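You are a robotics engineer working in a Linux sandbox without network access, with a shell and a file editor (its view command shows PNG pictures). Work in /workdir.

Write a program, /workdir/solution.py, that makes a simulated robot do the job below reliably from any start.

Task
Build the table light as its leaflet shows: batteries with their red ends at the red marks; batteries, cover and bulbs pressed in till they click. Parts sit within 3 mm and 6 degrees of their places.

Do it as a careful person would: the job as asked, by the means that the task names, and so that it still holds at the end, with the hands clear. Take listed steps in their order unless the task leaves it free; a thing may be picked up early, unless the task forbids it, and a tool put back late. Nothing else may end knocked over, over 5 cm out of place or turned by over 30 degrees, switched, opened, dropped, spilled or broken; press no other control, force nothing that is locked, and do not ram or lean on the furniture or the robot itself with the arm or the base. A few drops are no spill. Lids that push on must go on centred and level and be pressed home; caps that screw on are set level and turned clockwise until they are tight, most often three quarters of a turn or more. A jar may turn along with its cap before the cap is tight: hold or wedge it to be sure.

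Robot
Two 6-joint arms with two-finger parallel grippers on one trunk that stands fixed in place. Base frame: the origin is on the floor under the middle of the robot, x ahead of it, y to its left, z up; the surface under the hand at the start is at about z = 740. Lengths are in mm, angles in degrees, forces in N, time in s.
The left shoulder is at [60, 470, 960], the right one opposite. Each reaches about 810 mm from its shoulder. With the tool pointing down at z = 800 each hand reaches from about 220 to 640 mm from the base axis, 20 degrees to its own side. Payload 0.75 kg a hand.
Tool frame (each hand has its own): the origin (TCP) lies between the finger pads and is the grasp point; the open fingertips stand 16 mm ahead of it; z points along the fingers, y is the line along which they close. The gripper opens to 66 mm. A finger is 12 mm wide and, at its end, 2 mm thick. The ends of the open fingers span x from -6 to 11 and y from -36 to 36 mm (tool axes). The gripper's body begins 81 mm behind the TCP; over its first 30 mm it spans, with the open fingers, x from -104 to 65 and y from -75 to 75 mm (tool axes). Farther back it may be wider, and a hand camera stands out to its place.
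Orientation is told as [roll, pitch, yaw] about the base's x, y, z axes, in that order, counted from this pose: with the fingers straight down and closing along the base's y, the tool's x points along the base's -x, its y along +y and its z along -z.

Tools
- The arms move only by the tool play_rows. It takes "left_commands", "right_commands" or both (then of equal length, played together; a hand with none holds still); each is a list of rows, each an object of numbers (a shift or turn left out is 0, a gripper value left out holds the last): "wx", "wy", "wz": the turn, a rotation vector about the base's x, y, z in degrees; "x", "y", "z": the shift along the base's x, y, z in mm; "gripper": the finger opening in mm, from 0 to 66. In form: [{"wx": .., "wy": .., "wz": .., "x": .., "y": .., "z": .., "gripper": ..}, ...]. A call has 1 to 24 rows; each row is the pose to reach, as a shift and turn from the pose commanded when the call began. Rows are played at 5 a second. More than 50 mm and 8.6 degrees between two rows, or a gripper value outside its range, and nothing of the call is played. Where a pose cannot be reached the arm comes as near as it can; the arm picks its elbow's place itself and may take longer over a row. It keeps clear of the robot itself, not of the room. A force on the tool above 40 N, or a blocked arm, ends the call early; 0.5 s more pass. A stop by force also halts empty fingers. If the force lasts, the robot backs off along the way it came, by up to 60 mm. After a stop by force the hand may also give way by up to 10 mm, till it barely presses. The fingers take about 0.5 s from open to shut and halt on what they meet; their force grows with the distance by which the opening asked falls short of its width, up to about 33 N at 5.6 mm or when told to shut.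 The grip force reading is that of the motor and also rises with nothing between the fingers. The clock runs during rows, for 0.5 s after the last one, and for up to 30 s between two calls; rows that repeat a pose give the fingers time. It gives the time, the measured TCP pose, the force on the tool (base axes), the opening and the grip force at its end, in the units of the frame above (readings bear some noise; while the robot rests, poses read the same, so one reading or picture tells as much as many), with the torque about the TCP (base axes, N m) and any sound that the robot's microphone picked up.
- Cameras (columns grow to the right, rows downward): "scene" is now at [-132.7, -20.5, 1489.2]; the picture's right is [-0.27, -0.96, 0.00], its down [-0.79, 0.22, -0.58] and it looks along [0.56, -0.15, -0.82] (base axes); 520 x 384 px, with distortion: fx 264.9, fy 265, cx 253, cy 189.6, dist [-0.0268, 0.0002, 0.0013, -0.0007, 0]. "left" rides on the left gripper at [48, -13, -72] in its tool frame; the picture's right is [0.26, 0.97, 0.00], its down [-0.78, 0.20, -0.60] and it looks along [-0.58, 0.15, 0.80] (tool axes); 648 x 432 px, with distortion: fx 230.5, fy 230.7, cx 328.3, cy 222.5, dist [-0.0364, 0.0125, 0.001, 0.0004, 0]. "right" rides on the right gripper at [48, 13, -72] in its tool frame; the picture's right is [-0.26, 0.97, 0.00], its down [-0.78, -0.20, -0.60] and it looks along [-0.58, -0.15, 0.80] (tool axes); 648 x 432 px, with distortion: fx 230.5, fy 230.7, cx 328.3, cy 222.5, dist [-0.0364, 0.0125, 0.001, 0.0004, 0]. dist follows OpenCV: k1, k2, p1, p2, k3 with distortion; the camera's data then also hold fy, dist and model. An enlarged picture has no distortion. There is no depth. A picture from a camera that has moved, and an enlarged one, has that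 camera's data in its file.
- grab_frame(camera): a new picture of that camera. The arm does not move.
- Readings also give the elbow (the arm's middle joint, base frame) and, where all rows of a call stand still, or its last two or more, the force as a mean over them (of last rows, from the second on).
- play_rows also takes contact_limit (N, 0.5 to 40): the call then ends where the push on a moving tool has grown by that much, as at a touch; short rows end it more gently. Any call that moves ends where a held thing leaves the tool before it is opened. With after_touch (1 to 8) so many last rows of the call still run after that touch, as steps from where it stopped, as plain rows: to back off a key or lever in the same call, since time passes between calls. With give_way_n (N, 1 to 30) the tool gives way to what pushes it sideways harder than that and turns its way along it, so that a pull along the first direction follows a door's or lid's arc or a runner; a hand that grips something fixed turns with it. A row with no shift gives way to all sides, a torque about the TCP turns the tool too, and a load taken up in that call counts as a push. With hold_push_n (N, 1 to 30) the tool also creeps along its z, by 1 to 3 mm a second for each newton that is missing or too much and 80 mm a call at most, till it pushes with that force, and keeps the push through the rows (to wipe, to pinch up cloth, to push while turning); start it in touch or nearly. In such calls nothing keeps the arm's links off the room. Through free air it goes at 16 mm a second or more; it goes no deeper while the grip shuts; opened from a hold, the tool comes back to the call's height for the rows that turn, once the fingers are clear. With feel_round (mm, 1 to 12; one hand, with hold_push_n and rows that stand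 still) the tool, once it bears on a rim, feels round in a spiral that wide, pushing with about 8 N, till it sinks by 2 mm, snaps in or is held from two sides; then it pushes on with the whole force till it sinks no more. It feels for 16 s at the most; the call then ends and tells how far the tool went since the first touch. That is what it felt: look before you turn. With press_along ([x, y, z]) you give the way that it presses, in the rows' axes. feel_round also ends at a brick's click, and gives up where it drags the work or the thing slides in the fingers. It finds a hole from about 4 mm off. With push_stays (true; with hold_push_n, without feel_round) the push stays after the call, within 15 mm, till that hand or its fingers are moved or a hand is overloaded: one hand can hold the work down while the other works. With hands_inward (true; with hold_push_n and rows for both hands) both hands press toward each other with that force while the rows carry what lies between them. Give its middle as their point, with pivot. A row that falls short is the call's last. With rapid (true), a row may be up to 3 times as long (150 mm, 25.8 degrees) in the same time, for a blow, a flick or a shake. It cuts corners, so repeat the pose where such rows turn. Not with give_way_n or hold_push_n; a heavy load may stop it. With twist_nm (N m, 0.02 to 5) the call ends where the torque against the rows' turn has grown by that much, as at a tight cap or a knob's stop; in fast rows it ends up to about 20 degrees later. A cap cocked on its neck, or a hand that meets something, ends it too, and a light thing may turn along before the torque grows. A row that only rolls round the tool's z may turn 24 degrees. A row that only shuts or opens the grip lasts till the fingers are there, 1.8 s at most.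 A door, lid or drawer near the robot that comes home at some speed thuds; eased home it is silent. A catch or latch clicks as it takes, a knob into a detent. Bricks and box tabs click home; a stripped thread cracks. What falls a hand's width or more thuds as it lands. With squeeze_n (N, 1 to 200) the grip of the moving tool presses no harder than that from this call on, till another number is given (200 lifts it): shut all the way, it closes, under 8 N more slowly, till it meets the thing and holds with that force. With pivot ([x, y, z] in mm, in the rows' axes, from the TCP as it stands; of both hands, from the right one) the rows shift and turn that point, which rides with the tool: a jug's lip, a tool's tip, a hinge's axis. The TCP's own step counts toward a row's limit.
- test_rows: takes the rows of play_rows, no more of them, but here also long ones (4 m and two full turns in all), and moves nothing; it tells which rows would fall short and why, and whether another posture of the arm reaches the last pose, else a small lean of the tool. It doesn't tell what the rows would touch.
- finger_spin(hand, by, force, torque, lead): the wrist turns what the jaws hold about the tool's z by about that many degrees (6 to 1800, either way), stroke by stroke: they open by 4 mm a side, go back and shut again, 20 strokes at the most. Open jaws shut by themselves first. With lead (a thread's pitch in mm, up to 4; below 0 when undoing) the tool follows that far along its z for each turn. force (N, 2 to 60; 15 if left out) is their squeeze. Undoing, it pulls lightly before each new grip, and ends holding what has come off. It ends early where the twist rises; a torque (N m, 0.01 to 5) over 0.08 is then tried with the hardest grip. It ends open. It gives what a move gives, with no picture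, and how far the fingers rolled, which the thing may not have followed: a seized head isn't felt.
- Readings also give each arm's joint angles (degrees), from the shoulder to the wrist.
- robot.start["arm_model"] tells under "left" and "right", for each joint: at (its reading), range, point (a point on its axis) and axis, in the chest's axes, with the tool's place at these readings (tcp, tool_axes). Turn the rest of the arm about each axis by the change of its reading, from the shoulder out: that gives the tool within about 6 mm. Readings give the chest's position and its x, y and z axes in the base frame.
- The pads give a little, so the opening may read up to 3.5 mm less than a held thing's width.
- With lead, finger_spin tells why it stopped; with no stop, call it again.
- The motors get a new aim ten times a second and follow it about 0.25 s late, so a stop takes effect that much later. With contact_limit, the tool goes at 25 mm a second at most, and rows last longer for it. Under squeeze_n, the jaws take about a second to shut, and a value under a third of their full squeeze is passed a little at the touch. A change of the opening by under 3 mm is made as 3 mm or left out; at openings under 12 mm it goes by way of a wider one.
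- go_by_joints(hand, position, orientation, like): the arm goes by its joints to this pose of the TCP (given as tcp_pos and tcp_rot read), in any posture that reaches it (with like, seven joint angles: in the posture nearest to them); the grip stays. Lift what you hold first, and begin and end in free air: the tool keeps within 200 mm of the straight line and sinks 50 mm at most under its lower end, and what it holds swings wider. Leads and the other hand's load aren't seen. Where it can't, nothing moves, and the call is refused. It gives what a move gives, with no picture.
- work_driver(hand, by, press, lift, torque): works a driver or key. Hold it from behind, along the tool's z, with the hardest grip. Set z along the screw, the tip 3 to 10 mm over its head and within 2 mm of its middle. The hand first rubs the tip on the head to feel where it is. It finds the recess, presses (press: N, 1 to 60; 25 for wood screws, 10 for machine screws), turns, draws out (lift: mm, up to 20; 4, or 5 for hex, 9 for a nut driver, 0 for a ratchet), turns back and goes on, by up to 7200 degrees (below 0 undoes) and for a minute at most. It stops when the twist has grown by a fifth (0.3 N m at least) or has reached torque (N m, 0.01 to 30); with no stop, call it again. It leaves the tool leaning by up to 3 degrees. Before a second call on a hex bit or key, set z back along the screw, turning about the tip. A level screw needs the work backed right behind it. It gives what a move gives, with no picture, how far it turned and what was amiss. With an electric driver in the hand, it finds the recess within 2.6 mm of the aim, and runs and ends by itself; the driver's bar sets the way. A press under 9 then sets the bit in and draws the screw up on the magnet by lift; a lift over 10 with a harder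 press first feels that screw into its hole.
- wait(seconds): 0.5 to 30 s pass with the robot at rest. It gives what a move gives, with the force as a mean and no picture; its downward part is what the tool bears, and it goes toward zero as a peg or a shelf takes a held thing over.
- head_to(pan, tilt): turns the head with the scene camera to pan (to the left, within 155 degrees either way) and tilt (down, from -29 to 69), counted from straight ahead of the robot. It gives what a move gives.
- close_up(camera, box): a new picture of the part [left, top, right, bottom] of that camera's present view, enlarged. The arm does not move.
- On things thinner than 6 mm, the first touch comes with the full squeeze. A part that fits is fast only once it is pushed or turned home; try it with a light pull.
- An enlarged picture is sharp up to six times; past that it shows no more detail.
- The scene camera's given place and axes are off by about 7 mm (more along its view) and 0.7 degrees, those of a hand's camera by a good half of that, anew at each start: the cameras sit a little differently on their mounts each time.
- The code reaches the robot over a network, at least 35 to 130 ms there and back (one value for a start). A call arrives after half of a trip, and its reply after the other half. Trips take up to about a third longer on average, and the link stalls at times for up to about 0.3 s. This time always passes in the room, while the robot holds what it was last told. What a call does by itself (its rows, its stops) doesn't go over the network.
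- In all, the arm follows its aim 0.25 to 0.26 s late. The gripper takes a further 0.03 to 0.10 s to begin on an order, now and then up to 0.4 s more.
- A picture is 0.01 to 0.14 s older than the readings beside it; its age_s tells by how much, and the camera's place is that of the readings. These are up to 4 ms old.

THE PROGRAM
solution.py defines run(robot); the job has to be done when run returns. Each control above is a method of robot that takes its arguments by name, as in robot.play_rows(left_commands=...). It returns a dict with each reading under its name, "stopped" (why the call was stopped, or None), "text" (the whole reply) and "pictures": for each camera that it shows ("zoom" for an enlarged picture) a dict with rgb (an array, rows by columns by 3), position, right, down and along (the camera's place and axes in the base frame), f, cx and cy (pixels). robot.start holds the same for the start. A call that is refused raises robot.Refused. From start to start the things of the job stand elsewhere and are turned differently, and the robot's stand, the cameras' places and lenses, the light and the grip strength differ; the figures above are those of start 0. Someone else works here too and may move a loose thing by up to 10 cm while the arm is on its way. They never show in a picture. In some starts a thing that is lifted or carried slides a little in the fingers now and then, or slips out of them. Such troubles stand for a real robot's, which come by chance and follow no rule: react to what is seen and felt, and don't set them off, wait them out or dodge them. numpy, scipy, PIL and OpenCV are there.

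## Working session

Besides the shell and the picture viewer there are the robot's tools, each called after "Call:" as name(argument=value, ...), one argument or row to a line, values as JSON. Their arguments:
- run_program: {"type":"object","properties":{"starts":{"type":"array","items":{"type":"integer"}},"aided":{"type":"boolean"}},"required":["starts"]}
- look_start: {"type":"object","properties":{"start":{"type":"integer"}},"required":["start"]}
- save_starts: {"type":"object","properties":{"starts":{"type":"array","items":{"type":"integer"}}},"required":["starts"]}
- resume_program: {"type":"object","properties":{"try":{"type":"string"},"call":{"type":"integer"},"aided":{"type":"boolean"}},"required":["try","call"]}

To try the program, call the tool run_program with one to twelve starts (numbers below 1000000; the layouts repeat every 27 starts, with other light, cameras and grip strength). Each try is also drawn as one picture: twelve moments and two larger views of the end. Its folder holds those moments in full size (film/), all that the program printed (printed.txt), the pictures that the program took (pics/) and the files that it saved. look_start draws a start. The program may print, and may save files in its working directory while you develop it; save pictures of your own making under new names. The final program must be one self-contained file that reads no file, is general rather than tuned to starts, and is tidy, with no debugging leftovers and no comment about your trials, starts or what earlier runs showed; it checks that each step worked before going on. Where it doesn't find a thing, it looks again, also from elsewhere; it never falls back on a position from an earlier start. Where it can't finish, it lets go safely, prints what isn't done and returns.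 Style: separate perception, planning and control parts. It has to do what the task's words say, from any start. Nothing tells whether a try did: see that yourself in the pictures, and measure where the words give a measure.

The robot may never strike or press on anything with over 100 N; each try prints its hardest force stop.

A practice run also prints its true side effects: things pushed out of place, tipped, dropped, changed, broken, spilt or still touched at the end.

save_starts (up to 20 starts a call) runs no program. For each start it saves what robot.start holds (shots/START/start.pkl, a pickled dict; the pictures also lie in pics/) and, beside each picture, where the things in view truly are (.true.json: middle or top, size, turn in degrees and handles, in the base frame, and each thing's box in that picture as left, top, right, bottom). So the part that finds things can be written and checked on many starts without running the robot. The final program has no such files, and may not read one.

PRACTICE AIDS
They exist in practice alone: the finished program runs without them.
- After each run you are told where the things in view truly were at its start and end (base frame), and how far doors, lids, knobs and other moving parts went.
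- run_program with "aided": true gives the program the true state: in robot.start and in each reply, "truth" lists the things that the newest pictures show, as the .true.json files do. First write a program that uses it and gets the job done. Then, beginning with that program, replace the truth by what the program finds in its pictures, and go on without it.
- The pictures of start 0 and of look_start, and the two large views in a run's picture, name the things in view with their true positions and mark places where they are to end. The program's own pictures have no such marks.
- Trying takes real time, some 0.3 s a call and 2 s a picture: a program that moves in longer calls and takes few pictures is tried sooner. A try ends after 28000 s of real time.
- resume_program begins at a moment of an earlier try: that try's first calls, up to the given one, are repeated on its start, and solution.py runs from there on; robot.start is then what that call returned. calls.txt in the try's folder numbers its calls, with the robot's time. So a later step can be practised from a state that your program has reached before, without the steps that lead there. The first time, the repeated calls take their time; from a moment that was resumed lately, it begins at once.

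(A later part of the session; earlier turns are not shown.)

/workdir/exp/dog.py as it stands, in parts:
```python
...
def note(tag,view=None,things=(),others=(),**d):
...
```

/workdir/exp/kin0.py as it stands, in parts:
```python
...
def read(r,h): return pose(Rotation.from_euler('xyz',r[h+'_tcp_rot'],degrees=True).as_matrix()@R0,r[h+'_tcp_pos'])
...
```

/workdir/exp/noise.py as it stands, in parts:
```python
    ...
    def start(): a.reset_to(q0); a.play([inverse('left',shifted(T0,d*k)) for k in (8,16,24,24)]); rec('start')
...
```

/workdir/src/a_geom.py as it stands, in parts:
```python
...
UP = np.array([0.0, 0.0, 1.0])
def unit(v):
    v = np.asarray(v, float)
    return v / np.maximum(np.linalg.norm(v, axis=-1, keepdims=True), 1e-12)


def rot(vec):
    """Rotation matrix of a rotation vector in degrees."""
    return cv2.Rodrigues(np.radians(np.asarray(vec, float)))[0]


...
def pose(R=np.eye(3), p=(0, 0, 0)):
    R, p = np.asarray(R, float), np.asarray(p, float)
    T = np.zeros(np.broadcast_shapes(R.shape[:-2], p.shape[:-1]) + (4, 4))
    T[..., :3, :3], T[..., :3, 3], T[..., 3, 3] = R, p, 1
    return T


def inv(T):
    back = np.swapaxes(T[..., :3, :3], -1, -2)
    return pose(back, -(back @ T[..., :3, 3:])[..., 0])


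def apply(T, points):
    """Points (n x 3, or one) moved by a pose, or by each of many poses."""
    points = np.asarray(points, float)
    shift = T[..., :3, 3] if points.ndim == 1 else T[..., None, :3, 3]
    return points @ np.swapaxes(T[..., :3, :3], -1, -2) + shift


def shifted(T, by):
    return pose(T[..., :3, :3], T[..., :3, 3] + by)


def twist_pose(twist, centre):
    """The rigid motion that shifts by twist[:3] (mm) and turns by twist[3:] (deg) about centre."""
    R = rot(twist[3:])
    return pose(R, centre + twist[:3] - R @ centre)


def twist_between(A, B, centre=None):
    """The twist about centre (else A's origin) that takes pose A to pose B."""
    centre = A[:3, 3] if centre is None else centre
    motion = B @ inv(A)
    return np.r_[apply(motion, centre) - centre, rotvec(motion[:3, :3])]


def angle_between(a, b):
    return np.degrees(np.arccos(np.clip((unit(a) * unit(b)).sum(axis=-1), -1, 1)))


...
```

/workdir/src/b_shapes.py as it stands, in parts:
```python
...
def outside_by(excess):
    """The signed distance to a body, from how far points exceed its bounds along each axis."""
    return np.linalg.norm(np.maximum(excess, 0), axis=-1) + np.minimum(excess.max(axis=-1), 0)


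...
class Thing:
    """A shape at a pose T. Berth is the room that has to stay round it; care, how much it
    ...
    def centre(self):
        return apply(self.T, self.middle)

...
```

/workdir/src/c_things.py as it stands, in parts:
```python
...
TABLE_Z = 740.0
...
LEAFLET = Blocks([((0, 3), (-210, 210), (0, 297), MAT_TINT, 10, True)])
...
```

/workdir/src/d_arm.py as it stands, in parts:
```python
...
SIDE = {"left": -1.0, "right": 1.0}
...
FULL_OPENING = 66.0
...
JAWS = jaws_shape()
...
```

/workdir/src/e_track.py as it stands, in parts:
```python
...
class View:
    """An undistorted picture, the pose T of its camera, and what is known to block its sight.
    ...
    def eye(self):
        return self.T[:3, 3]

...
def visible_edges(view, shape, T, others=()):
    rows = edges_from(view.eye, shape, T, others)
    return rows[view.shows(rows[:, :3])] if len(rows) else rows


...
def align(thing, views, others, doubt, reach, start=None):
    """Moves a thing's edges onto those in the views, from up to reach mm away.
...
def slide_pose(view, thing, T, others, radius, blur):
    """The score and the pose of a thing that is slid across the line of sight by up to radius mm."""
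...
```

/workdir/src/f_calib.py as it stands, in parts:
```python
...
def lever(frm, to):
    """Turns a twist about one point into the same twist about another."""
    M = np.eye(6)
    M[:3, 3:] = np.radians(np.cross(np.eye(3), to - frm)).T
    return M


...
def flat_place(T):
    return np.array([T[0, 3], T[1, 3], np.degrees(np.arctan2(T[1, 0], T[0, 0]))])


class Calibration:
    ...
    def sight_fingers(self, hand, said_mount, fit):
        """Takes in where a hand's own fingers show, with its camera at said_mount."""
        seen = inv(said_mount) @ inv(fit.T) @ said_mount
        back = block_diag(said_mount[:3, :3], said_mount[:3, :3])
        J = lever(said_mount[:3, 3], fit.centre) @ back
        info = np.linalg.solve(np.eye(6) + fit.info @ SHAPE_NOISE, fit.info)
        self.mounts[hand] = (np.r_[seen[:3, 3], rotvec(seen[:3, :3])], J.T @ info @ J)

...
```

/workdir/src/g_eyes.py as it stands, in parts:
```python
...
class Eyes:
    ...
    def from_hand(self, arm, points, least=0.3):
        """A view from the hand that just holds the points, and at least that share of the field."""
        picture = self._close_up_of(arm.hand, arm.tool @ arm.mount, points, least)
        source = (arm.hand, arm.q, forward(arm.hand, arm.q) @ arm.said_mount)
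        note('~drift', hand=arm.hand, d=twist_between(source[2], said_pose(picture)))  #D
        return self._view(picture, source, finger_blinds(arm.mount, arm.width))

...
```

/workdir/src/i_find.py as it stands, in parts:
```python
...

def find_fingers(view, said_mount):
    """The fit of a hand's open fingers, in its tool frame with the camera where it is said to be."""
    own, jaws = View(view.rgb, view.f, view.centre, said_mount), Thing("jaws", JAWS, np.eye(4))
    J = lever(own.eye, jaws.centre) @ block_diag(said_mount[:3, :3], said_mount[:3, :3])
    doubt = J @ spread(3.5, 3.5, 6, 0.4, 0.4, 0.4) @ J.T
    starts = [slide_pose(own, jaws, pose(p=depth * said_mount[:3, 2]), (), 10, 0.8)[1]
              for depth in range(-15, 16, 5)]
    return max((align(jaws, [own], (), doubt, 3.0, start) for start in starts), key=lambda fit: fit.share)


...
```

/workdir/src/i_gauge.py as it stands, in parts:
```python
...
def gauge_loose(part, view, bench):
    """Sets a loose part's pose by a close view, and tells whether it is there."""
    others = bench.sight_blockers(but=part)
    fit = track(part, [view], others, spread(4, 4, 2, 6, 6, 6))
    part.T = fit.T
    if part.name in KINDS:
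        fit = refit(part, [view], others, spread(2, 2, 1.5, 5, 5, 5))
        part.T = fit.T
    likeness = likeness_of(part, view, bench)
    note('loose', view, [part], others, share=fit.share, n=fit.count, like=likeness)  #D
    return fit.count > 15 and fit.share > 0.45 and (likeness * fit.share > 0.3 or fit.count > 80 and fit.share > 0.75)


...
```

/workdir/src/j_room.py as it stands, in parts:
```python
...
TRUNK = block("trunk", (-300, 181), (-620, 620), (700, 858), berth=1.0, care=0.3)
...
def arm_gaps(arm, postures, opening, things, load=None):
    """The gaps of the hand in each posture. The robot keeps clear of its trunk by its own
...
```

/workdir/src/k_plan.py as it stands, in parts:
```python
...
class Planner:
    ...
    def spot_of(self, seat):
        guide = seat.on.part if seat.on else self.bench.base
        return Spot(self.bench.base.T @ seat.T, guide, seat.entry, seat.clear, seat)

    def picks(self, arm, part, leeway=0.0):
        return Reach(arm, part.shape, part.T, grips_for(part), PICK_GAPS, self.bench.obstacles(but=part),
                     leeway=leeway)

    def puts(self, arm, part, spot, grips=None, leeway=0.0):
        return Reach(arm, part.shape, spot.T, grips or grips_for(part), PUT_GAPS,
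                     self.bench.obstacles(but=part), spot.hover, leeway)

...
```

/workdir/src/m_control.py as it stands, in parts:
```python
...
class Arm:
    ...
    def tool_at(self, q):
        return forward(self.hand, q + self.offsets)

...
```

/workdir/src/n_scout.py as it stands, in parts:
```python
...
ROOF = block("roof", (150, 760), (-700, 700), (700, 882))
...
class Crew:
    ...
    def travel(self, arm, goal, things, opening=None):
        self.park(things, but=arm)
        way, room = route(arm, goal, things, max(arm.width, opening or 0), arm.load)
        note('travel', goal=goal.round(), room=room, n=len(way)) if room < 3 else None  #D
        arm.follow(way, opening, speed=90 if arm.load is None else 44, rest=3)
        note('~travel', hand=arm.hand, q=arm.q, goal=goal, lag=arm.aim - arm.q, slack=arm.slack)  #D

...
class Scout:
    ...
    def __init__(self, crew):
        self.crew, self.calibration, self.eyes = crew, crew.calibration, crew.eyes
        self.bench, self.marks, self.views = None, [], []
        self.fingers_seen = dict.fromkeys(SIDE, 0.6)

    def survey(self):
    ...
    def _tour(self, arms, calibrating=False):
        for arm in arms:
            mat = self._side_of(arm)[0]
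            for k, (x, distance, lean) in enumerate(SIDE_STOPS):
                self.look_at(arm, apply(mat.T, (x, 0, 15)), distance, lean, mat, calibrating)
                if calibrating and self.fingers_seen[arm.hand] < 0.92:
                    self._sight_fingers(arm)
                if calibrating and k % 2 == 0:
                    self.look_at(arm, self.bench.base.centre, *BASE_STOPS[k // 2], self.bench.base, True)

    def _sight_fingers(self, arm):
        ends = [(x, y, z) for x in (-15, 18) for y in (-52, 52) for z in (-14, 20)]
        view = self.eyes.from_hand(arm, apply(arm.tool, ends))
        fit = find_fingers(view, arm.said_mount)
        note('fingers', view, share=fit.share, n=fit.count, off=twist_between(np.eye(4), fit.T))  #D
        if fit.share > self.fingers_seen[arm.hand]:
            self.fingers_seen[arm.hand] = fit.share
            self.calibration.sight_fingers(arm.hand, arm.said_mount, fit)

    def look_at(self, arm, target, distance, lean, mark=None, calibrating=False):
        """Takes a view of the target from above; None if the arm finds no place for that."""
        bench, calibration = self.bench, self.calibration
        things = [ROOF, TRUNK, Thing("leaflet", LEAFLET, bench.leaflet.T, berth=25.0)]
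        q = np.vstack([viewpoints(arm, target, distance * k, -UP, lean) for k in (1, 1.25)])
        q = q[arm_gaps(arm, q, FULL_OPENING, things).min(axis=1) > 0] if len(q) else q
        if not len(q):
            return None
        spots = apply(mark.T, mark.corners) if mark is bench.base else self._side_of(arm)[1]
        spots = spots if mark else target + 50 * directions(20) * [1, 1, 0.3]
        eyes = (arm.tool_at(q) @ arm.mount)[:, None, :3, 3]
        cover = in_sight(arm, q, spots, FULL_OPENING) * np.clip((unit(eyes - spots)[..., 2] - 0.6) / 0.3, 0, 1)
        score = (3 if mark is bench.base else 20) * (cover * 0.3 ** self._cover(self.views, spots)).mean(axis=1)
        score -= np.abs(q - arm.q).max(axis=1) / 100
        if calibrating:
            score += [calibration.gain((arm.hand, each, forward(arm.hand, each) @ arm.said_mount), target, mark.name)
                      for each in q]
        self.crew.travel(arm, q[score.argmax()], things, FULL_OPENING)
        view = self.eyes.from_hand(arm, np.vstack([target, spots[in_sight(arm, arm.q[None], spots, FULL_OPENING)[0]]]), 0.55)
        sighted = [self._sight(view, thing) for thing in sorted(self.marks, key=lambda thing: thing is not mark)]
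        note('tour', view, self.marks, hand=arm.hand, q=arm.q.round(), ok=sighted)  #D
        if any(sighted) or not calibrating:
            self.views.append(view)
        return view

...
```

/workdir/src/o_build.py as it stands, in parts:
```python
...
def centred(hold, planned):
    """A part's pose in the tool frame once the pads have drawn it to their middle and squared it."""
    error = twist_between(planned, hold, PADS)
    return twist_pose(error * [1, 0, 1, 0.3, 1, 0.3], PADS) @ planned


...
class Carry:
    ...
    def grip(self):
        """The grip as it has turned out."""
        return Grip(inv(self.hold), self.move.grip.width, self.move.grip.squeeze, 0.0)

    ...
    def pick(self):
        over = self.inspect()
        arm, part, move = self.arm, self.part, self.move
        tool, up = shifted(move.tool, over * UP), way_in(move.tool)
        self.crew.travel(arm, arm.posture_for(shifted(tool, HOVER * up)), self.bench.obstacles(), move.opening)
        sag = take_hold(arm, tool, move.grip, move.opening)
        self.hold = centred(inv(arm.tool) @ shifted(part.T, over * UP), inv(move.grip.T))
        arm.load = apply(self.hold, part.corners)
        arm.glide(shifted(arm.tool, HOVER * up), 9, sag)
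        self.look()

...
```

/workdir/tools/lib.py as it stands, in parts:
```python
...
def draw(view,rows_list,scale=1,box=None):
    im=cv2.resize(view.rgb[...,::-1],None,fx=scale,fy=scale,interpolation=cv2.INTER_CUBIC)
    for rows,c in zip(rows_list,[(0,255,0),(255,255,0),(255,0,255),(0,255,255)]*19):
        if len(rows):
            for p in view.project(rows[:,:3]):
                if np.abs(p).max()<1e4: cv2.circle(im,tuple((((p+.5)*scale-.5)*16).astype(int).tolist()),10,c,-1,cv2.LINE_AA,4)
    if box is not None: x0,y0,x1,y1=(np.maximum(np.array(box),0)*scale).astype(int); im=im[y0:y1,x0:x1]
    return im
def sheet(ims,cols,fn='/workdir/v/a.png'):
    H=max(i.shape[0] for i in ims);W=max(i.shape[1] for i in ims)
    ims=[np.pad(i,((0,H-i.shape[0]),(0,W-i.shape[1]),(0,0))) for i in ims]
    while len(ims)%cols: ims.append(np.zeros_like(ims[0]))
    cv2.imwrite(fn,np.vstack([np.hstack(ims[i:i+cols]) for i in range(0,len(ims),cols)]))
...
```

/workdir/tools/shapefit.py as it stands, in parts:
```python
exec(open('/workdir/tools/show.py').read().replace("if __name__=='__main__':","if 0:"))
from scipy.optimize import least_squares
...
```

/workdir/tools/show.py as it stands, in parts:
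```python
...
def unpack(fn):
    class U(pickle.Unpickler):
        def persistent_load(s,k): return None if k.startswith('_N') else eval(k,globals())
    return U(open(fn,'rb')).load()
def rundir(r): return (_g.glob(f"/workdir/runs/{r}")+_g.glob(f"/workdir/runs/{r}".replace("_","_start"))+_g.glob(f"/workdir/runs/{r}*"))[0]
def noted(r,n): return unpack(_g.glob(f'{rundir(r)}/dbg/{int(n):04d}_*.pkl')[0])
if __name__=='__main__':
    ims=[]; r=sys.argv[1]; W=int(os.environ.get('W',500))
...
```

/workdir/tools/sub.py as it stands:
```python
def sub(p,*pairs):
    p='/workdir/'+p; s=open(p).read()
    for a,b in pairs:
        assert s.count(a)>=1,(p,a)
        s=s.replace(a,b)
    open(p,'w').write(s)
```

```bash
cd /workdir && sed -n 85,126p src/d_arm.py && cat > /tmp/t4.py <<'E'
exec(open('/workdir/tools/show.py').read().replace("__name__=='__main__'","False"))
ims=[]
for r,ns in (('027_3',(7,27,35,40)),('027_7',(27,35,40,48)),('027_15',(29,37,42,50))):
    b=unpack(sorted(_g.glob(rundir(r)+'/dbg/state_*.pkl'))[0])
    for n in ns:
        D=noted(r,n); v=D['view']; arm=[a for a in b.crew.arms if a.hand==v.source[0]][0]
        own=View(np.clip((v.rgb/255.)**.6*265,0,255).astype(np.uint8),v.f,v.centre,arm.said_mount)
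        T=twist_pose(D['d']['off'],np.zeros(3))
        im=draw(own,[visible_edges(own,JAWS,T)],375/v.size[0]); cv2.putText(im,f"{r} {n} {D['d']['share']:.2f}",(3,14),0,.5,(0,0,255),1); ims.append(im)
sheet(ims,4)
E
python3 /tmp/t4.py
```

```text
    return q + np.linalg.solve(J.T @ J + 0.3 * np.eye(6), J.T @ twist_between(near, T))


def read_posture(reply, hand):
    R = Rotation.from_euler("xyz", reply[hand + "_tcp_rot"], degrees=True).as_matrix() @ TOOL_DOWN
    q = np.delete(np.array(reply[hand + "_joint angles"], float), 2)
    return sharpened(hand, q, pose(R, reply[hand + "_tcp_pos"]))


# A finger's cross sections: z, half its width about PAD_X, and its inner and outer face beyond
# the opening.
PAD_X = 3.5
FINGER = [(16, 5.0, 0.0, 2.3), (4, 9.2, 0.0, 7.6), (-30, 21.5, 3.7, 23.5), (-48, 28.5, 5.2, 28.5),
          (-71, 20.5, 7.0, 28.5)]
HAND_BOXES = [((-25, 18), (-76, 76), (-98, -71)), ((-44, 26), (-22, 22), (-215, -97)),
              ((-120, -42), (-24, 24), (-142, -96)), ((15, 64), (-36, 36), (-100, -68))]


def finger_solid(sections, swell=0.0):
    """The finger on the +y side of a shut gripper, between some of its cross sections."""
    return Solid([(PAD_X + x * (half + swell), y, z + swell) for z, half, inner, outer in sections
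                  for x in (-1, 1) for y in (inner - swell, outer + swell)])


FINGER_SKIN = np.vstack([finger_solid(FINGER[:2]).skin(3.5), finger_solid(FINGER[1:]).skin(10)])
HAND_CORNERS = np.vstack([Solid.box(*box).corners for box in HAND_BOXES])
HAND_SKIN = np.vstack([Solid.box(*box).skin(16) for box in HAND_BOXES])


def jaws_shape():
    """The outline of the open fingers' ends, as the hand's camera sees it."""
    outer = [(14.6, 15.15, -14), (10.47, 6.8, 6), (8.41, 2.56, 16)]
    inner = [(8.41, 0, 16), (-1.31, 0, 16), (-4.89, 0.98, 6), (-11.97, 2.94, -14)]
    marks = []
    for side in (-1, 1):
        for line, outward in ((outer, (1, side, 0.3)), (inner, (-0.5, -side, 0.5))):
            line = (np.array(line) + [0, FULL_OPENING / 2, 0]) * [1, side, 1]
            marks += [line_edges(a, b, unit(outward), DARK, 0.8) for a, b in zip(line, line[1:])]
    return Blocks([], marks, [((3, 4), (0, 1), (8, 9))])


JAWS = jaws_shape()
```

View /workdir/v/a.png

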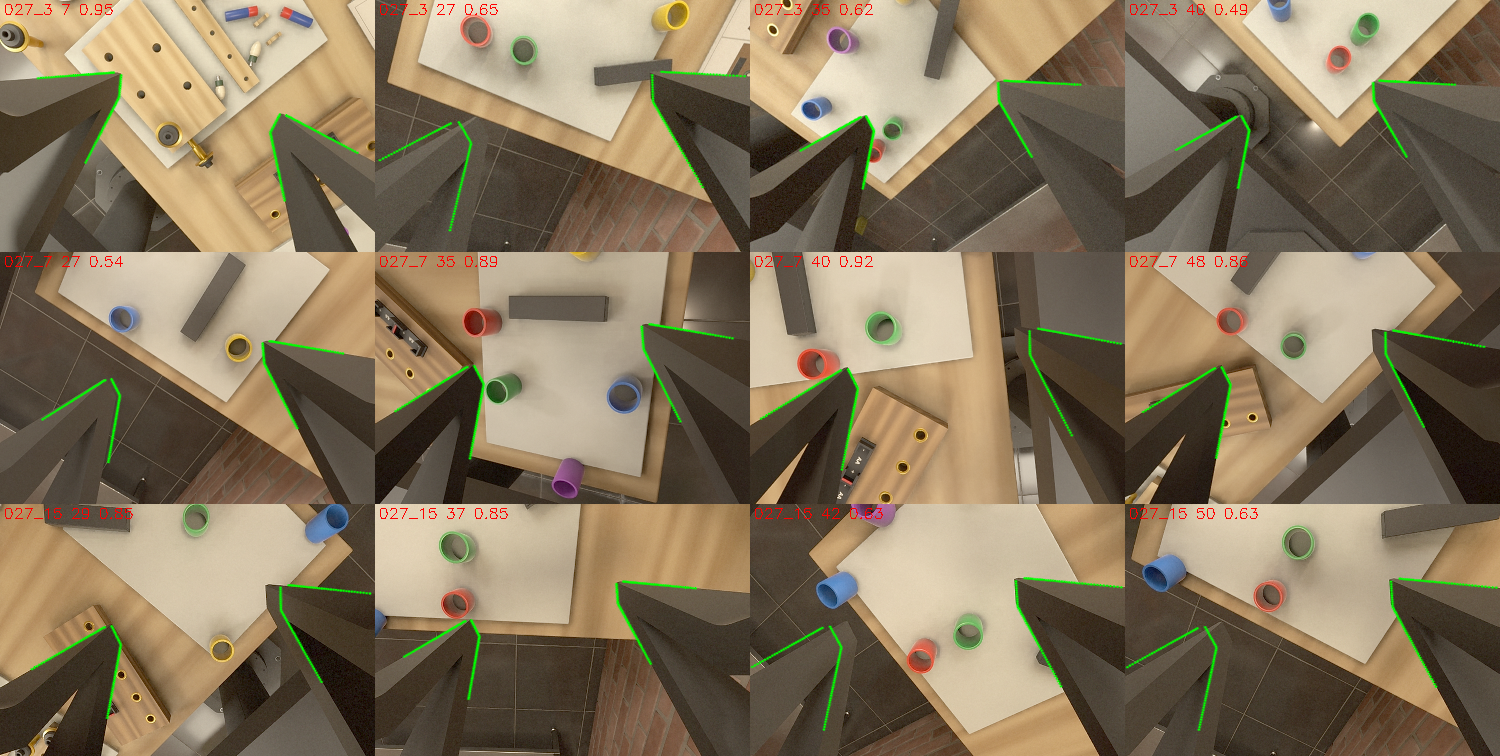

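```bash
cd /workdir && sed -n 1,138p src/j_room.py; sed -n 1,84p src/d_arm.py | grep -vE "^$" | head -90; grep -h " loose " runs/02[4-7]*/log.txt | awk '{print $5,$6,$7}' | sed 's/[a-z]*=//g' | awk '$1*$3<0.45' | sort -n | tr '\n' ';'
```

```text
# ======================================================================================
# Planning, part 1: the room, and ways through it
# ======================================================================================

FAR = 40.0
HAND_PAD = 6.0
WRIST_RADIUS = 36.0
TRANSIT_ROOM = 18.0


def block(name, xs, ys, zs, T=np.eye(4), berth=0.0, care=1.0):
    return Thing(name, Blocks([], plain=[(xs, ys, zs)]), T, berth, care)


TABLE = block("table", (-200, 1200), (-1200, 1200), (TABLE_Z - 100, TABLE_Z), berth=-1.5, care=0.3)
TRUNK = block("trunk", (-300, 181), (-620, 620), (700, 858), berth=1.0, care=0.3)


def arm_points(arm, postures, opening, load=None):
    """Points over the hand, its wrist and a load (given in the tool frame) for each posture,
    and how far each point is to stay from things."""
    elbow, wrist, _, T = links(arm.hand, postures + arm.offsets)
    skin = gripper_skin(opening)
    pads = np.r_[np.zeros(2 * len(FINGER_SKIN)), np.full(len(HAND_SKIN), HAND_PAD)]
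    if load is not None:
        skin, pads = np.vstack([skin, load]), np.r_[pads, np.zeros(len(load))]
    forearm = wrist[:, None] + np.linspace(0, 0.6, 6)[:, None] * (elbow - wrist)[:, None]
    return np.concatenate([apply(T, skin), forearm], axis=1), np.r_[pads, np.full(6, WRIST_RADIUS)]


def gaps(points, pads, things):
    """For each set of points and each thing, the room between them beyond the thing's berth."""
    room = np.full((len(points), len(things)), FAR)
    lo, hi = points.min(axis=1) - WRIST_RADIUS, points.max(axis=1) + WRIST_RADIUS
    for k, thing in enumerate(things):
        corners = apply(thing.T, thing.corners)
        near_lo, near_hi = corners.min(axis=0) - FAR - thing.berth, corners.max(axis=0) + FAR + thing.berth
        sets = np.flatnonzero(np.all((hi > near_lo) & (lo < near_hi), axis=1))
        if len(sets):
            part = points[sets]
            i, j = np.nonzero(np.all((part > near_lo) & (part < near_hi), axis=2))
            np.minimum.at(room[:, k], sets[i], thing.distance(part[i, j]) - pads[j] - thing.berth)
    return room


def arm_gaps(arm, postures, opening, things, load=None):
    """The gaps of the hand in each posture. The robot keeps clear of its trunk by its own
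    readings, so that gap is also taken as the robot reckons it."""
    room = gaps(*arm_points(arm, postures, opening, load), things)
    if TRUNK in things:
        said = apply(forward(arm.hand, postures), gripper_skin(opening)[..., ::3, :])
        k = things.index(TRUNK)
        room[:, k] = np.minimum(room[:, k], gaps(said, np.full(said.shape[1], 3.0), [TRUNK])[:, 0])
    return room


def crowding(room, things):
    """What it costs to come so near to the things; without bound where one would be touched."""
    care = np.array([thing.care for thing in things])
    cost = (care * np.exp(-np.maximum(room, 0) / 5.0)).sum(axis=1)
    return np.where(room.min(axis=1) < 0, np.inf, cost)


def in_steps(hand, postures, mm, degrees):
    """The path through the postures, straight in the joints, cut into steps no longer than given."""
    path = [np.asarray(postures[0], float)]
    for a, b in zip(postures, postures[1:]):
        fine = np.linspace(a, b, 41)
        T = forward(hand, fine)
        shift = np.linalg.norm(np.diff(T[:, :3, 3], axis=0), axis=1) / mm
        trace = np.einsum("nij,nij->n", T[1:, :3, :3], T[:-1, :3, :3])
        turn = np.degrees(np.arccos(np.clip((trace - 1) / 2, -1, 1))) / degrees
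        swing = np.abs(b - a).max() / 40 / (1.5 * degrees)
        done = np.r_[0, np.cumsum(np.maximum(np.maximum(shift, turn), swing) + 1e-9)]
        marks = np.linspace(0, done[-1], int(np.ceil(done[-1])) + 1)[1:]
        path += [a + (b - a) * share for share in np.interp(marks, done, np.linspace(0, 1, 41))]


def raised(arm, q, height):
    """The posture with the tool so much higher, drawn in if the arm is too short for that."""
    T = arm.tool_at(q)
    inward = unit((SHOULDER[arm.hand] - T[:3, 3]) * [1, 1, 0])
    for share in (0.0, 0.25, 0.5, -0.3):
        higher = arm.posture_for(shifted(T, height * (UP + share * inward)))
        if joint_room(higher) > -3 and np.abs(higher - q).max() < 20 + 0.25 * height:
            return higher
    return q - [0, height / 9, 0, 0, 0, 0]


def route(arm, goal, things, opening, load=None):
    """Postures that lead from the arm's to the goal, and the least room along them."""
    def room_along(postures):
        path = in_steps(arm.hand, postures, 12, 4)
        return arm_gaps(arm, path, opening, things, load).min(axis=1), path

    start, best = arm.q, (-np.inf, None)
    ends = arm_gaps(arm, np.array([start, goal]), opening, things, load).min(axis=1)
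    lifts = [(0, 0), (0, 50), (50, 0), (50, 50), (50, 110), (110, 50), (110, 110), (180, 180)]
    ways = [[start, raised(arm, start, a), raised(arm, goal, b), goal] for a, b in lifts]
    ways.append([start, raised(arm, start, 130), READY, raised(arm, goal, 130), goal])
    for way in ways:
        way = [q for i, q in enumerate(way) if i == 0 or np.abs(q - way[i - 1]).max() > 0.05]
        if len(way) < 2:
            return [goal], ends.min()
        room, path = room_along(way)
        gone = np.r_[0, np.cumsum(np.linalg.norm(np.diff(forward(arm.hand, path)[:, :3, 3], axis=0), axis=1))]
        wanted = np.minimum(ends[0] + 0.12 * gone, ends[1] + 0.12 * (gone[-1] - gone)) - 2
        spare = (room - np.minimum(wanted, TRANSIT_ROOM)).min()
        if spare > best[0]:
            best = (spare, way[1:], room.min())
        if spare >= 0:
            break
    return best[1:]


def viewpoints(arm, target, distance, direction, lean):
    """Postures from which the hand's camera sees the target from about that direction."""
    sight = unit([-0.2, -0.05 * SIDE[arm.hand], 1.0])
    swing = np.cross(-UP, unit(direction))
    toward = rot(unit(swing) * angle_between(-UP, direction))
    R = np.array([toward @ rot(tilt * about(2, around)[0]) @ about(2, roll) @ TOOL_DOWN
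                  for tilt in np.linspace(0, lean, 3) for around in range(0, 360, 45 if tilt else 360)
                  for roll in range(0, 360, 24)])
    q = arm.posture_for(pose(R, target - R @ (arm.mount[:3, 3] + distance * sight)))
    return q[joint_room(q) > 6]


def in_sight(arm, postures, points, opening):
    """For each posture, which of the points the hand's camera sees past its fingers."""
    local = apply(inv(arm.tool_at(postures) @ arm.mount), points)
    slopes = local[..., :2] / np.maximum(local[..., 2:], 1.0)
    seen = (np.abs(slopes[..., 0]) < 0.95) & (slopes[..., 1] > -0.93) & (slopes[..., 1] < 0.4)
    for blind in finger_blinds(arm.mount, opening):
        seen[seen] = ~blind.hides(local[seen], np.zeros(3), 0.0)
    return seen
# ======================================================================================
# The arms and grippers: geometry (six joint angles q, in degrees)
# ======================================================================================
SIDE = {"left": -1.0, "right": 1.0}
SHOULDER = {hand: np.array([60.0, -470.0 * side, 960.0]) for hand, side in SIDE.items()}
UPPER_ARM = np.array([59.55, 0.0, 300.0])
FOREARM = 300.0
WRIST_TO_TCP = 199.7
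TOOL_DOWN = np.diag([-1.0, 1.0, -1.0])
FINGERTIP = 16.0
FULL_OPENING = 66.0
# The wrist is kept bent one way, so that no path crosses its singularity.
JOINT_LOW = np.array([-120.0, -95.0, 22.0, -168.0, 14.0, -168.0])
JOINT_HIGH = np.array([120.0, 70.5, 165.0, 168.0, 120.0, 168.0])
PARKED = np.array([-50.0, -25.0, 110.0, 0.0, 95.0, 0.0])
READY = np.array([20.0, -15.0, 88.0, 0.0, 95.0, 0.0])
def about(axis, angles):
    """Rotation matrices about x, y or z (0, 1, 2) for an array of angles."""
    angles = np.radians(np.asarray(angles, float))
    i, j = (axis + 1) % 3, (axis + 2) % 3
    R = np.zeros(angles.shape + (3, 3))
    R[..., axis, axis] = 1
    R[..., i, i] = R[..., j, j] = np.cos(angles)
    R[..., j, i] = np.sin(angles)
    R[..., i, j] = -R[..., j, i]
    return R
def links(hand, q):
    """The elbow, the wrist, the six joint axes and the tool's pose."""
    side, q = SIDE[hand], np.moveaxis(np.asarray(q, float), -1, 0)
    waist = about(2, side * q[0])
    elbow = SHOULDER[hand] + waist @ about(1, q[1]) @ UPPER_ARM
    forearm = waist @ about(1, q[1] + q[2]) @ about(2, side * q[3])
    wrist = elbow + FOREARM * forearm[..., 2]
    tool = forearm @ about(1, q[4]) @ about(2, side * q[5])
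    axes = [side * waist[..., 2], waist[..., 1], waist[..., 1],
            side * forearm[..., 2], forearm[..., 1], side * tool[..., 2]]
    return elbow, wrist, axes, pose(tool, wrist + WRIST_TO_TCP * tool[..., 2])
def forward(hand, q):
    return links(hand, q)[3]
def jacobian(hand, q, point):
    """The twist (mm, degrees) of a point that rides on the tool, for a degree of each joint."""
    elbow, wrist, axes, _ = links(hand, q)
    pivots = np.array([SHOULDER[hand], SHOULDER[hand], elbow, wrist, wrist, wrist])
    return np.c_[np.radians(np.cross(axes, point - pivots)), axes].T
def inverse(hand, T):
    """The joint angles for tool poses; a pose beyond reach gives a straight elbow."""
    side, R = SIDE[hand], T[..., :3, :3]
    x, y, z = np.moveaxis(T[..., :3, 3] - WRIST_TO_TCP * R[..., 2] - SHOULDER[hand], -1, 0)
    upper, crank = np.linalg.norm(UPPER_ARM), np.arctan2(UPPER_ARM[0], UPPER_ARM[2])
    span = np.sqrt(x * x + y * y + z * z)
    bend = np.arccos(np.clip((span ** 2 - upper ** 2 - FOREARM ** 2) / (2 * upper * FOREARM), -1, 1))
    lift = np.arctan2(FOREARM * np.sin(bend), upper + FOREARM * np.cos(bend))
    waist, shoulder, elbow = np.degrees(
        [np.arctan2(y, x), np.arctan2(np.hypot(x, y), z) - lift - crank, bend + crank])
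    M = np.swapaxes(about(2, waist) @ about(1, shoulder + elbow), -1, -2) @ R
    roll, pitch, spin = np.degrees([np.arctan2(M[..., 1, 2], M[..., 0, 2]),
                                    np.arccos(np.clip(M[..., 2, 2], -1, 1)),
                                    np.arctan2(M[..., 2, 1], -M[..., 2, 0])])
    return np.stack([side * waist, shoulder, elbow, side * roll, pitch, side * spin], axis=-1)
def joint_room(q):
    """How many degrees the posture is from its nearest limit; below 0 it cannot be taken."""
    return np.minimum(q - JOINT_LOW, JOINT_HIGH - q).min(axis=-1)
def sharpened(hand, q, T):
    """The joint angles near q that give the tool pose T, which is read more finely than they."""
    near = forward(hand, q)
    J = jacobian(hand, q, near[:3, 3])
0.00 127 0.15;0.28 170 1.00;0.40 111 0.12;0.69 172 0.26;0.70 173 0.24;0.70 197 0.24;0.71 153 0.45;0.71 177 0.25;0.72 175 0.22;0.72 177 0.24;0.72 179 0.23;0.72 181 0.24;0.72 181 0.25;0.72 184 0.48;0.73 175 0.57;0.73 177 0.23;0.74 177 0.42;0.74 201 0.41;0.84 153 0.49;0.84 177 0.52;0.85 179 0.23;0.88 200 0.25;0.89 200 0.27;0.93 116 0.09;
```

```bash
cd /workdir && cat > /tmp/e2.py <<'E'
exec(open('tools/sub.py').read())
sub('src/n_scout.py',
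('''        self.fingers_seen = dict.fromkeys(SIDE, 0.6)
''',''),
('''                if calibrating and self.fingers_seen[arm.hand] < 0.92:
                    self._sight_fingers(arm)
''','''                if calibrating and k == 0:
                    self._sight_fingers(arm, mat)
'''),
('''    def _sight_fingers(self, arm):
        ends = [(x, y, z) for x in (-15, 18) for y in (-52, 52) for z in (-14, 20)]
        view = self.eyes.from_hand(arm, apply(arm.tool, ends))
        fit = find_fingers(view, arm.said_mount)
        note('fingers', view, share=fit.share, n=fit.count, off=twist_between(np.eye(4), fit.T))  #D
        if fit.share > self.fingers_seen[arm.hand]:
            self.fingers_seen[arm.hand] = fit.share
            self.calibration.sight_fingers(arm.hand, arm.said_mount, fit)
''','''    def _sight_fingers(self, arm, mat):
        """Finds where the hand's camera sits, by how its fingers show against the bright mat."""
        ends = [(x, y, z) for x in (-15, 18) for y in (-52, 52) for z in (-14, 20)]
        q = np.vstack([self._viewpoints(arm, apply(mat.T, (x, y, 0)), 235, 40)
                       for x in (-70, 0, 70) for y in (-60, 60)])
        eyes = (arm.tool_at(q) @ arm.mount)[:, None, :3, 3]
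        rays = apply(arm.tool_at(q), JAWS.marks[::10, :3]) - eyes
        behind = eyes + rays * (eyes[..., 2:] - TABLE_Z) / np.maximum(-rays[..., 2:], 1)
        costs = outside_by(np.abs(apply(inv(mat.T), behind)[..., :2]) - (150, 105)).clip(0).mean(axis=1)
        views = []
        for _ in range(4):
            best = q[(costs + np.abs(q - arm.q).max(axis=1) / 40).argmin()]
            costs += 25 * np.exp(-np.abs(q - best).max(axis=1) / 30)
            self.crew.travel(arm, best, self.ceiling, FULL_OPENING)
            views.append(self.eyes.from_hand(arm, apply(arm.tool, ends)))
            fit = find_fingers(views, arm.said_mount)
            note('fingers', views[-1], share=fit.share, n=fit.count, off=twist_between(np.eye(4), fit.T))  #D
            if fit.share > 0.98 - 0.04 * len(views) and len(views) > 1:
                break
        self.calibration.sight_fingers(arm.hand, arm.said_mount, fit)

    @property
    def ceiling(self):
        """What a hand keeps clear of while it looks round."""
        return [ROOF, TRUNK, Thing("leaflet", LEAFLET, self.bench.leaflet.T, berth=25.0)]

    def _viewpoints(self, arm, target, distance, lean):
        q = np.vstack([viewpoints(arm, target, distance * k, lean) for k in (1, 1.25)])
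        return q[arm_gaps(arm, q, FULL_OPENING, self.ceiling).min(axis=1) > 0] if len(q) else q
'''),
('''        things = [ROOF, TRUNK, Thing("leaflet", LEAFLET, bench.leaflet.T, berth=25.0)]
        q = np.vstack([viewpoints(arm, target, distance * k, -UP, lean) for k in (1, 1.25)])
        q = q[arm_gaps(arm, q, FULL_OPENING, things).min(axis=1) > 0] if len(q) else q
''','''        q = self._viewpoints(arm, target, distance, lean)
'''),
('self.crew.travel(arm, q[score.argmax()], things, FULL_OPENING)','self.crew.travel(arm, q[score.argmax()], self.ceiling, FULL_OPENING)'),
)
sub('src/j_room.py',
('''def viewpoints(arm, target, distance, direction, lean):
    """Postures from which the hand's camera sees the target from about that direction."""''',
'''def viewpoints(arm, target, distance, lean):
    """Postures from which the hand's camera sees the target from above, leaning by up to so much."""'''),
('''    swing = np.cross(-UP, unit(direction))
    toward = rot(unit(swing) * angle_between(-UP, direction))
''',''),('toward @ rot(tilt','rot(tilt'))
sub('src/i_find.py',
('''def find_fingers(view, said_mount):''','''def find_fingers(views, said_mount):'''),
('''    own, jaws = View(view.rgb, view.f, view.centre, said_mount), Thing("jaws", JAWS, np.eye(4))
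    J = lever(own.eye, jaws.centre)''','''    own = [View(view.rgb, view.f, view.centre, said_mount) for view in views]
    jaws = Thing("jaws", JAWS, np.eye(4))
    J = lever(said_mount[:3, 3], jaws.centre)'''),
('''    starts = [slide_pose(own, jaws, pose(p=depth * said_mount[:3, 2]), (), 10, 0.8)[1]
              for depth in range(-15, 16, 5)]
    return max((align(jaws, [own], (), doubt, 3.0, start) for start in starts), key=lambda fit: fit.share)''',
'''    starts = [slide_pose(view, jaws, pose(p=depth * said_mount[:3, 2]), (), 10, 0.8)
              for view in own for depth in range(-15, 16, 3)]
    starts.sort(key=lambda start: -start[0])
    return max((align(jaws, own, (), doubt, 2.0, start) for _, start in starts[:5]), key=lambda fit: fit.share)'''))
sub('src/i_gauge.py',
('(likeness * fit.share > 0.3 or fit.count > 80 and fit.share > 0.75)','(likeness * fit.share > 0.3 or fit.count > 70 and fit.share > 0.6)'))
sub('src/o_build.py',
('''centred(inv(arm.tool) @ shifted(part.T, over * UP), inv(move.grip.T))''','''centred(inv(arm.tool) @ shifted(part.T, over * UP), inv(move.tool) @ part.T)'''))
E
python3 /tmp/e2.py; grep -n "viewpoints(" src/*.py; cat > /tmp/t5.py <<'E'
exec(open('/workdir/tools/show.py').read().replace("__name__=='__main__'","False"))
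import time
for r,nss in (('027_3',[(7,),(27,35),(35,40),(27,35,40,48)]),('027_7',[(27,35),(35,40),(40,48)]),('027_15',[(29,37),(37,42)])):
    b=unpack(sorted(_g.glob(rundir(r)+'/dbg/state_*.pkl'))[0])
    for ns in nss:
        vs=[noted(r,n)['view'] for n in ns]; arm=[a for a in b.crew.arms if a.hand==vs[0].source[0]][0]
        t=time.time(); f=find_fingers(vs,arm.said_mount); print(r,ns,round(f.share,2),twist_between(np.eye(4),f.T).round(1),round(time.time()-t,1))
b=unpack(rundir('027_15')+'/dbg/state_'+str(max(int(x.split('_')[-1][:-4]) for x in _g.glob(rundir('027_15')+'/dbg/state_*')))+'.pkl')
bench=b.bench; pl=b.planner
for p in bench.parts: print(p.name,p.centre.round(),p.T[:3,2].round(2),flat_place(p.T)[2].round())
print([ (c.centre.round(),c.reach.round()) for c in bench.clutter], bench.mat.centre, bench.leaflet.T[:3,3])
cov=[p for p in bench.parts if p.name=='cover'][0]; seat=bench.seats[2]
for arm in pl.arms:
    print(arm.hand,pl.picks(arm,cov).costs.round(1),pl.picks(arm,cov,2.5).costs.round(1),pl.puts(arm,cov,pl.spot_of(seat)).costs.round(1))
E
python3 /tmp/t5.py
```

```text
src/j_room.py:119:def viewpoints(arm, target, distance, lean):
src/n_scout.py:139:        q = np.vstack([self._viewpoints(arm, apply(mat.T, (x, y, 0)), 235, 40)
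src/n_scout.py:162:    def _viewpoints(self, arm, target, distance, lean):
src/n_scout.py:163:        q = np.vstack([viewpoints(arm, target, distance * k, lean) for k in (1, 1.25)])
src/n_scout.py:169:        q = self._viewpoints(arm, target, distance, lean)
027_3 (7,) 0.95 [-0.2  1.9  4.6  0.  -0.2 -0.1] 0.1
027_3 (27, 35) 0.53 [ 2.2  3.6 -5.3  0.2  0.  -0.4] 0.2
027_3 (35, 40) 0.55 [ 2.2  3.6 -5.2  0.2 -0.  -0.4] 0.2
027_3 (27, 35, 40, 48) 0.49 [ 2.2  3.6 -5.2  0.2  0.  -0.4] 0.4
027_7 (27, 35) 0.69 [-5.8 -0.1  1.8  0.  -0.3  0. ] 0.2
027_7 (35, 40) 0.87 [-5.8 -0.2  1.8 -0.  -0.3  0. ] 0.2
027_7 (40, 48) 0.87 [-3.2  3.  -5.5 -0.2 -0.2  1.4] 0.2
027_15 (29, 37) 0.83 [-4.2  2.   5.3  0.2 -0.3 -0.4] 0.2
027_15 (37, 42) 0.68 [-4.2  2.   5.3  0.2 -0.3 -0.4] 0.2
cover [ 600. -163.  759.] [ 0.   -0.01  1.  ] 36.0
stem [311. 216. 788.] [0. 0. 1.] -0.0
stem [427. 184. 778.] [-0.01  0.    1.  ] -0.0
stem [454. 247. 778.] [ 0. -0.  1.] -0.0
stem [515. 361. 788.] [-0.01 -0.    1.  ] -0.0
stem [602. 354. 798.] [-0. -0.  1.] -0.0
purple shade [ 273. -274.  764.] [-0.26 -0.01  0.96] -0.0
green shade [ 466. -266.  768.] [0. 0. 1.] -0.0
blue shade [ 318. -383.  765.] [-0.   -0.35  0.94] -1.0
red shade [ 461. -342.  769.] [0.01 0.03 1.  ] 0.0
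yellow shade [ 305. -147.  768.] [-0.01 -0.    1.  ] -0.0
bulb [536. 240. 755.] [-0.92 -0.38  0.08] -60.0
bulb [587. 422. 755.] [ 0.26 -0.96  0.1 ] 14.0
bulb [592. 200. 755.] [-0.48  0.87  0.08] 25.0
bulb [616. 310. 755.] [-0.98  0.18  0.08] 44.0
bulb [640. 165. 747.] [-0.14  0.99  0.09] 8.0
battery [399.  66. 779.] [-0.94  0.35  0.  ] -110.0
battery [453.  47. 779.] [-0.94  0.35  0.  ] -110.0
[(array([375., 497., 759.]), np.float64(53.0)), (array([572., 560., 766.]), np.float64(84.0))] [ 460.   -246.79  744.  ] [725.59  56.58 735.43]
left [inf inf inf inf inf inf inf inf inf inf inf] [inf inf inf inf inf inf inf inf inf inf inf] [0.6 0.5 0.3 0.3 0.3 0.3 0.2 0.3 0.3 0.5 0.6]
right [inf inf inf inf inf inf 0.7 0.2 0.2 0.5 inf] [inf inf inf inf inf inf 0.6 0.2 0.2 0.5 inf] [inf inf inf inf inf inf inf inf inf inf inf]
```

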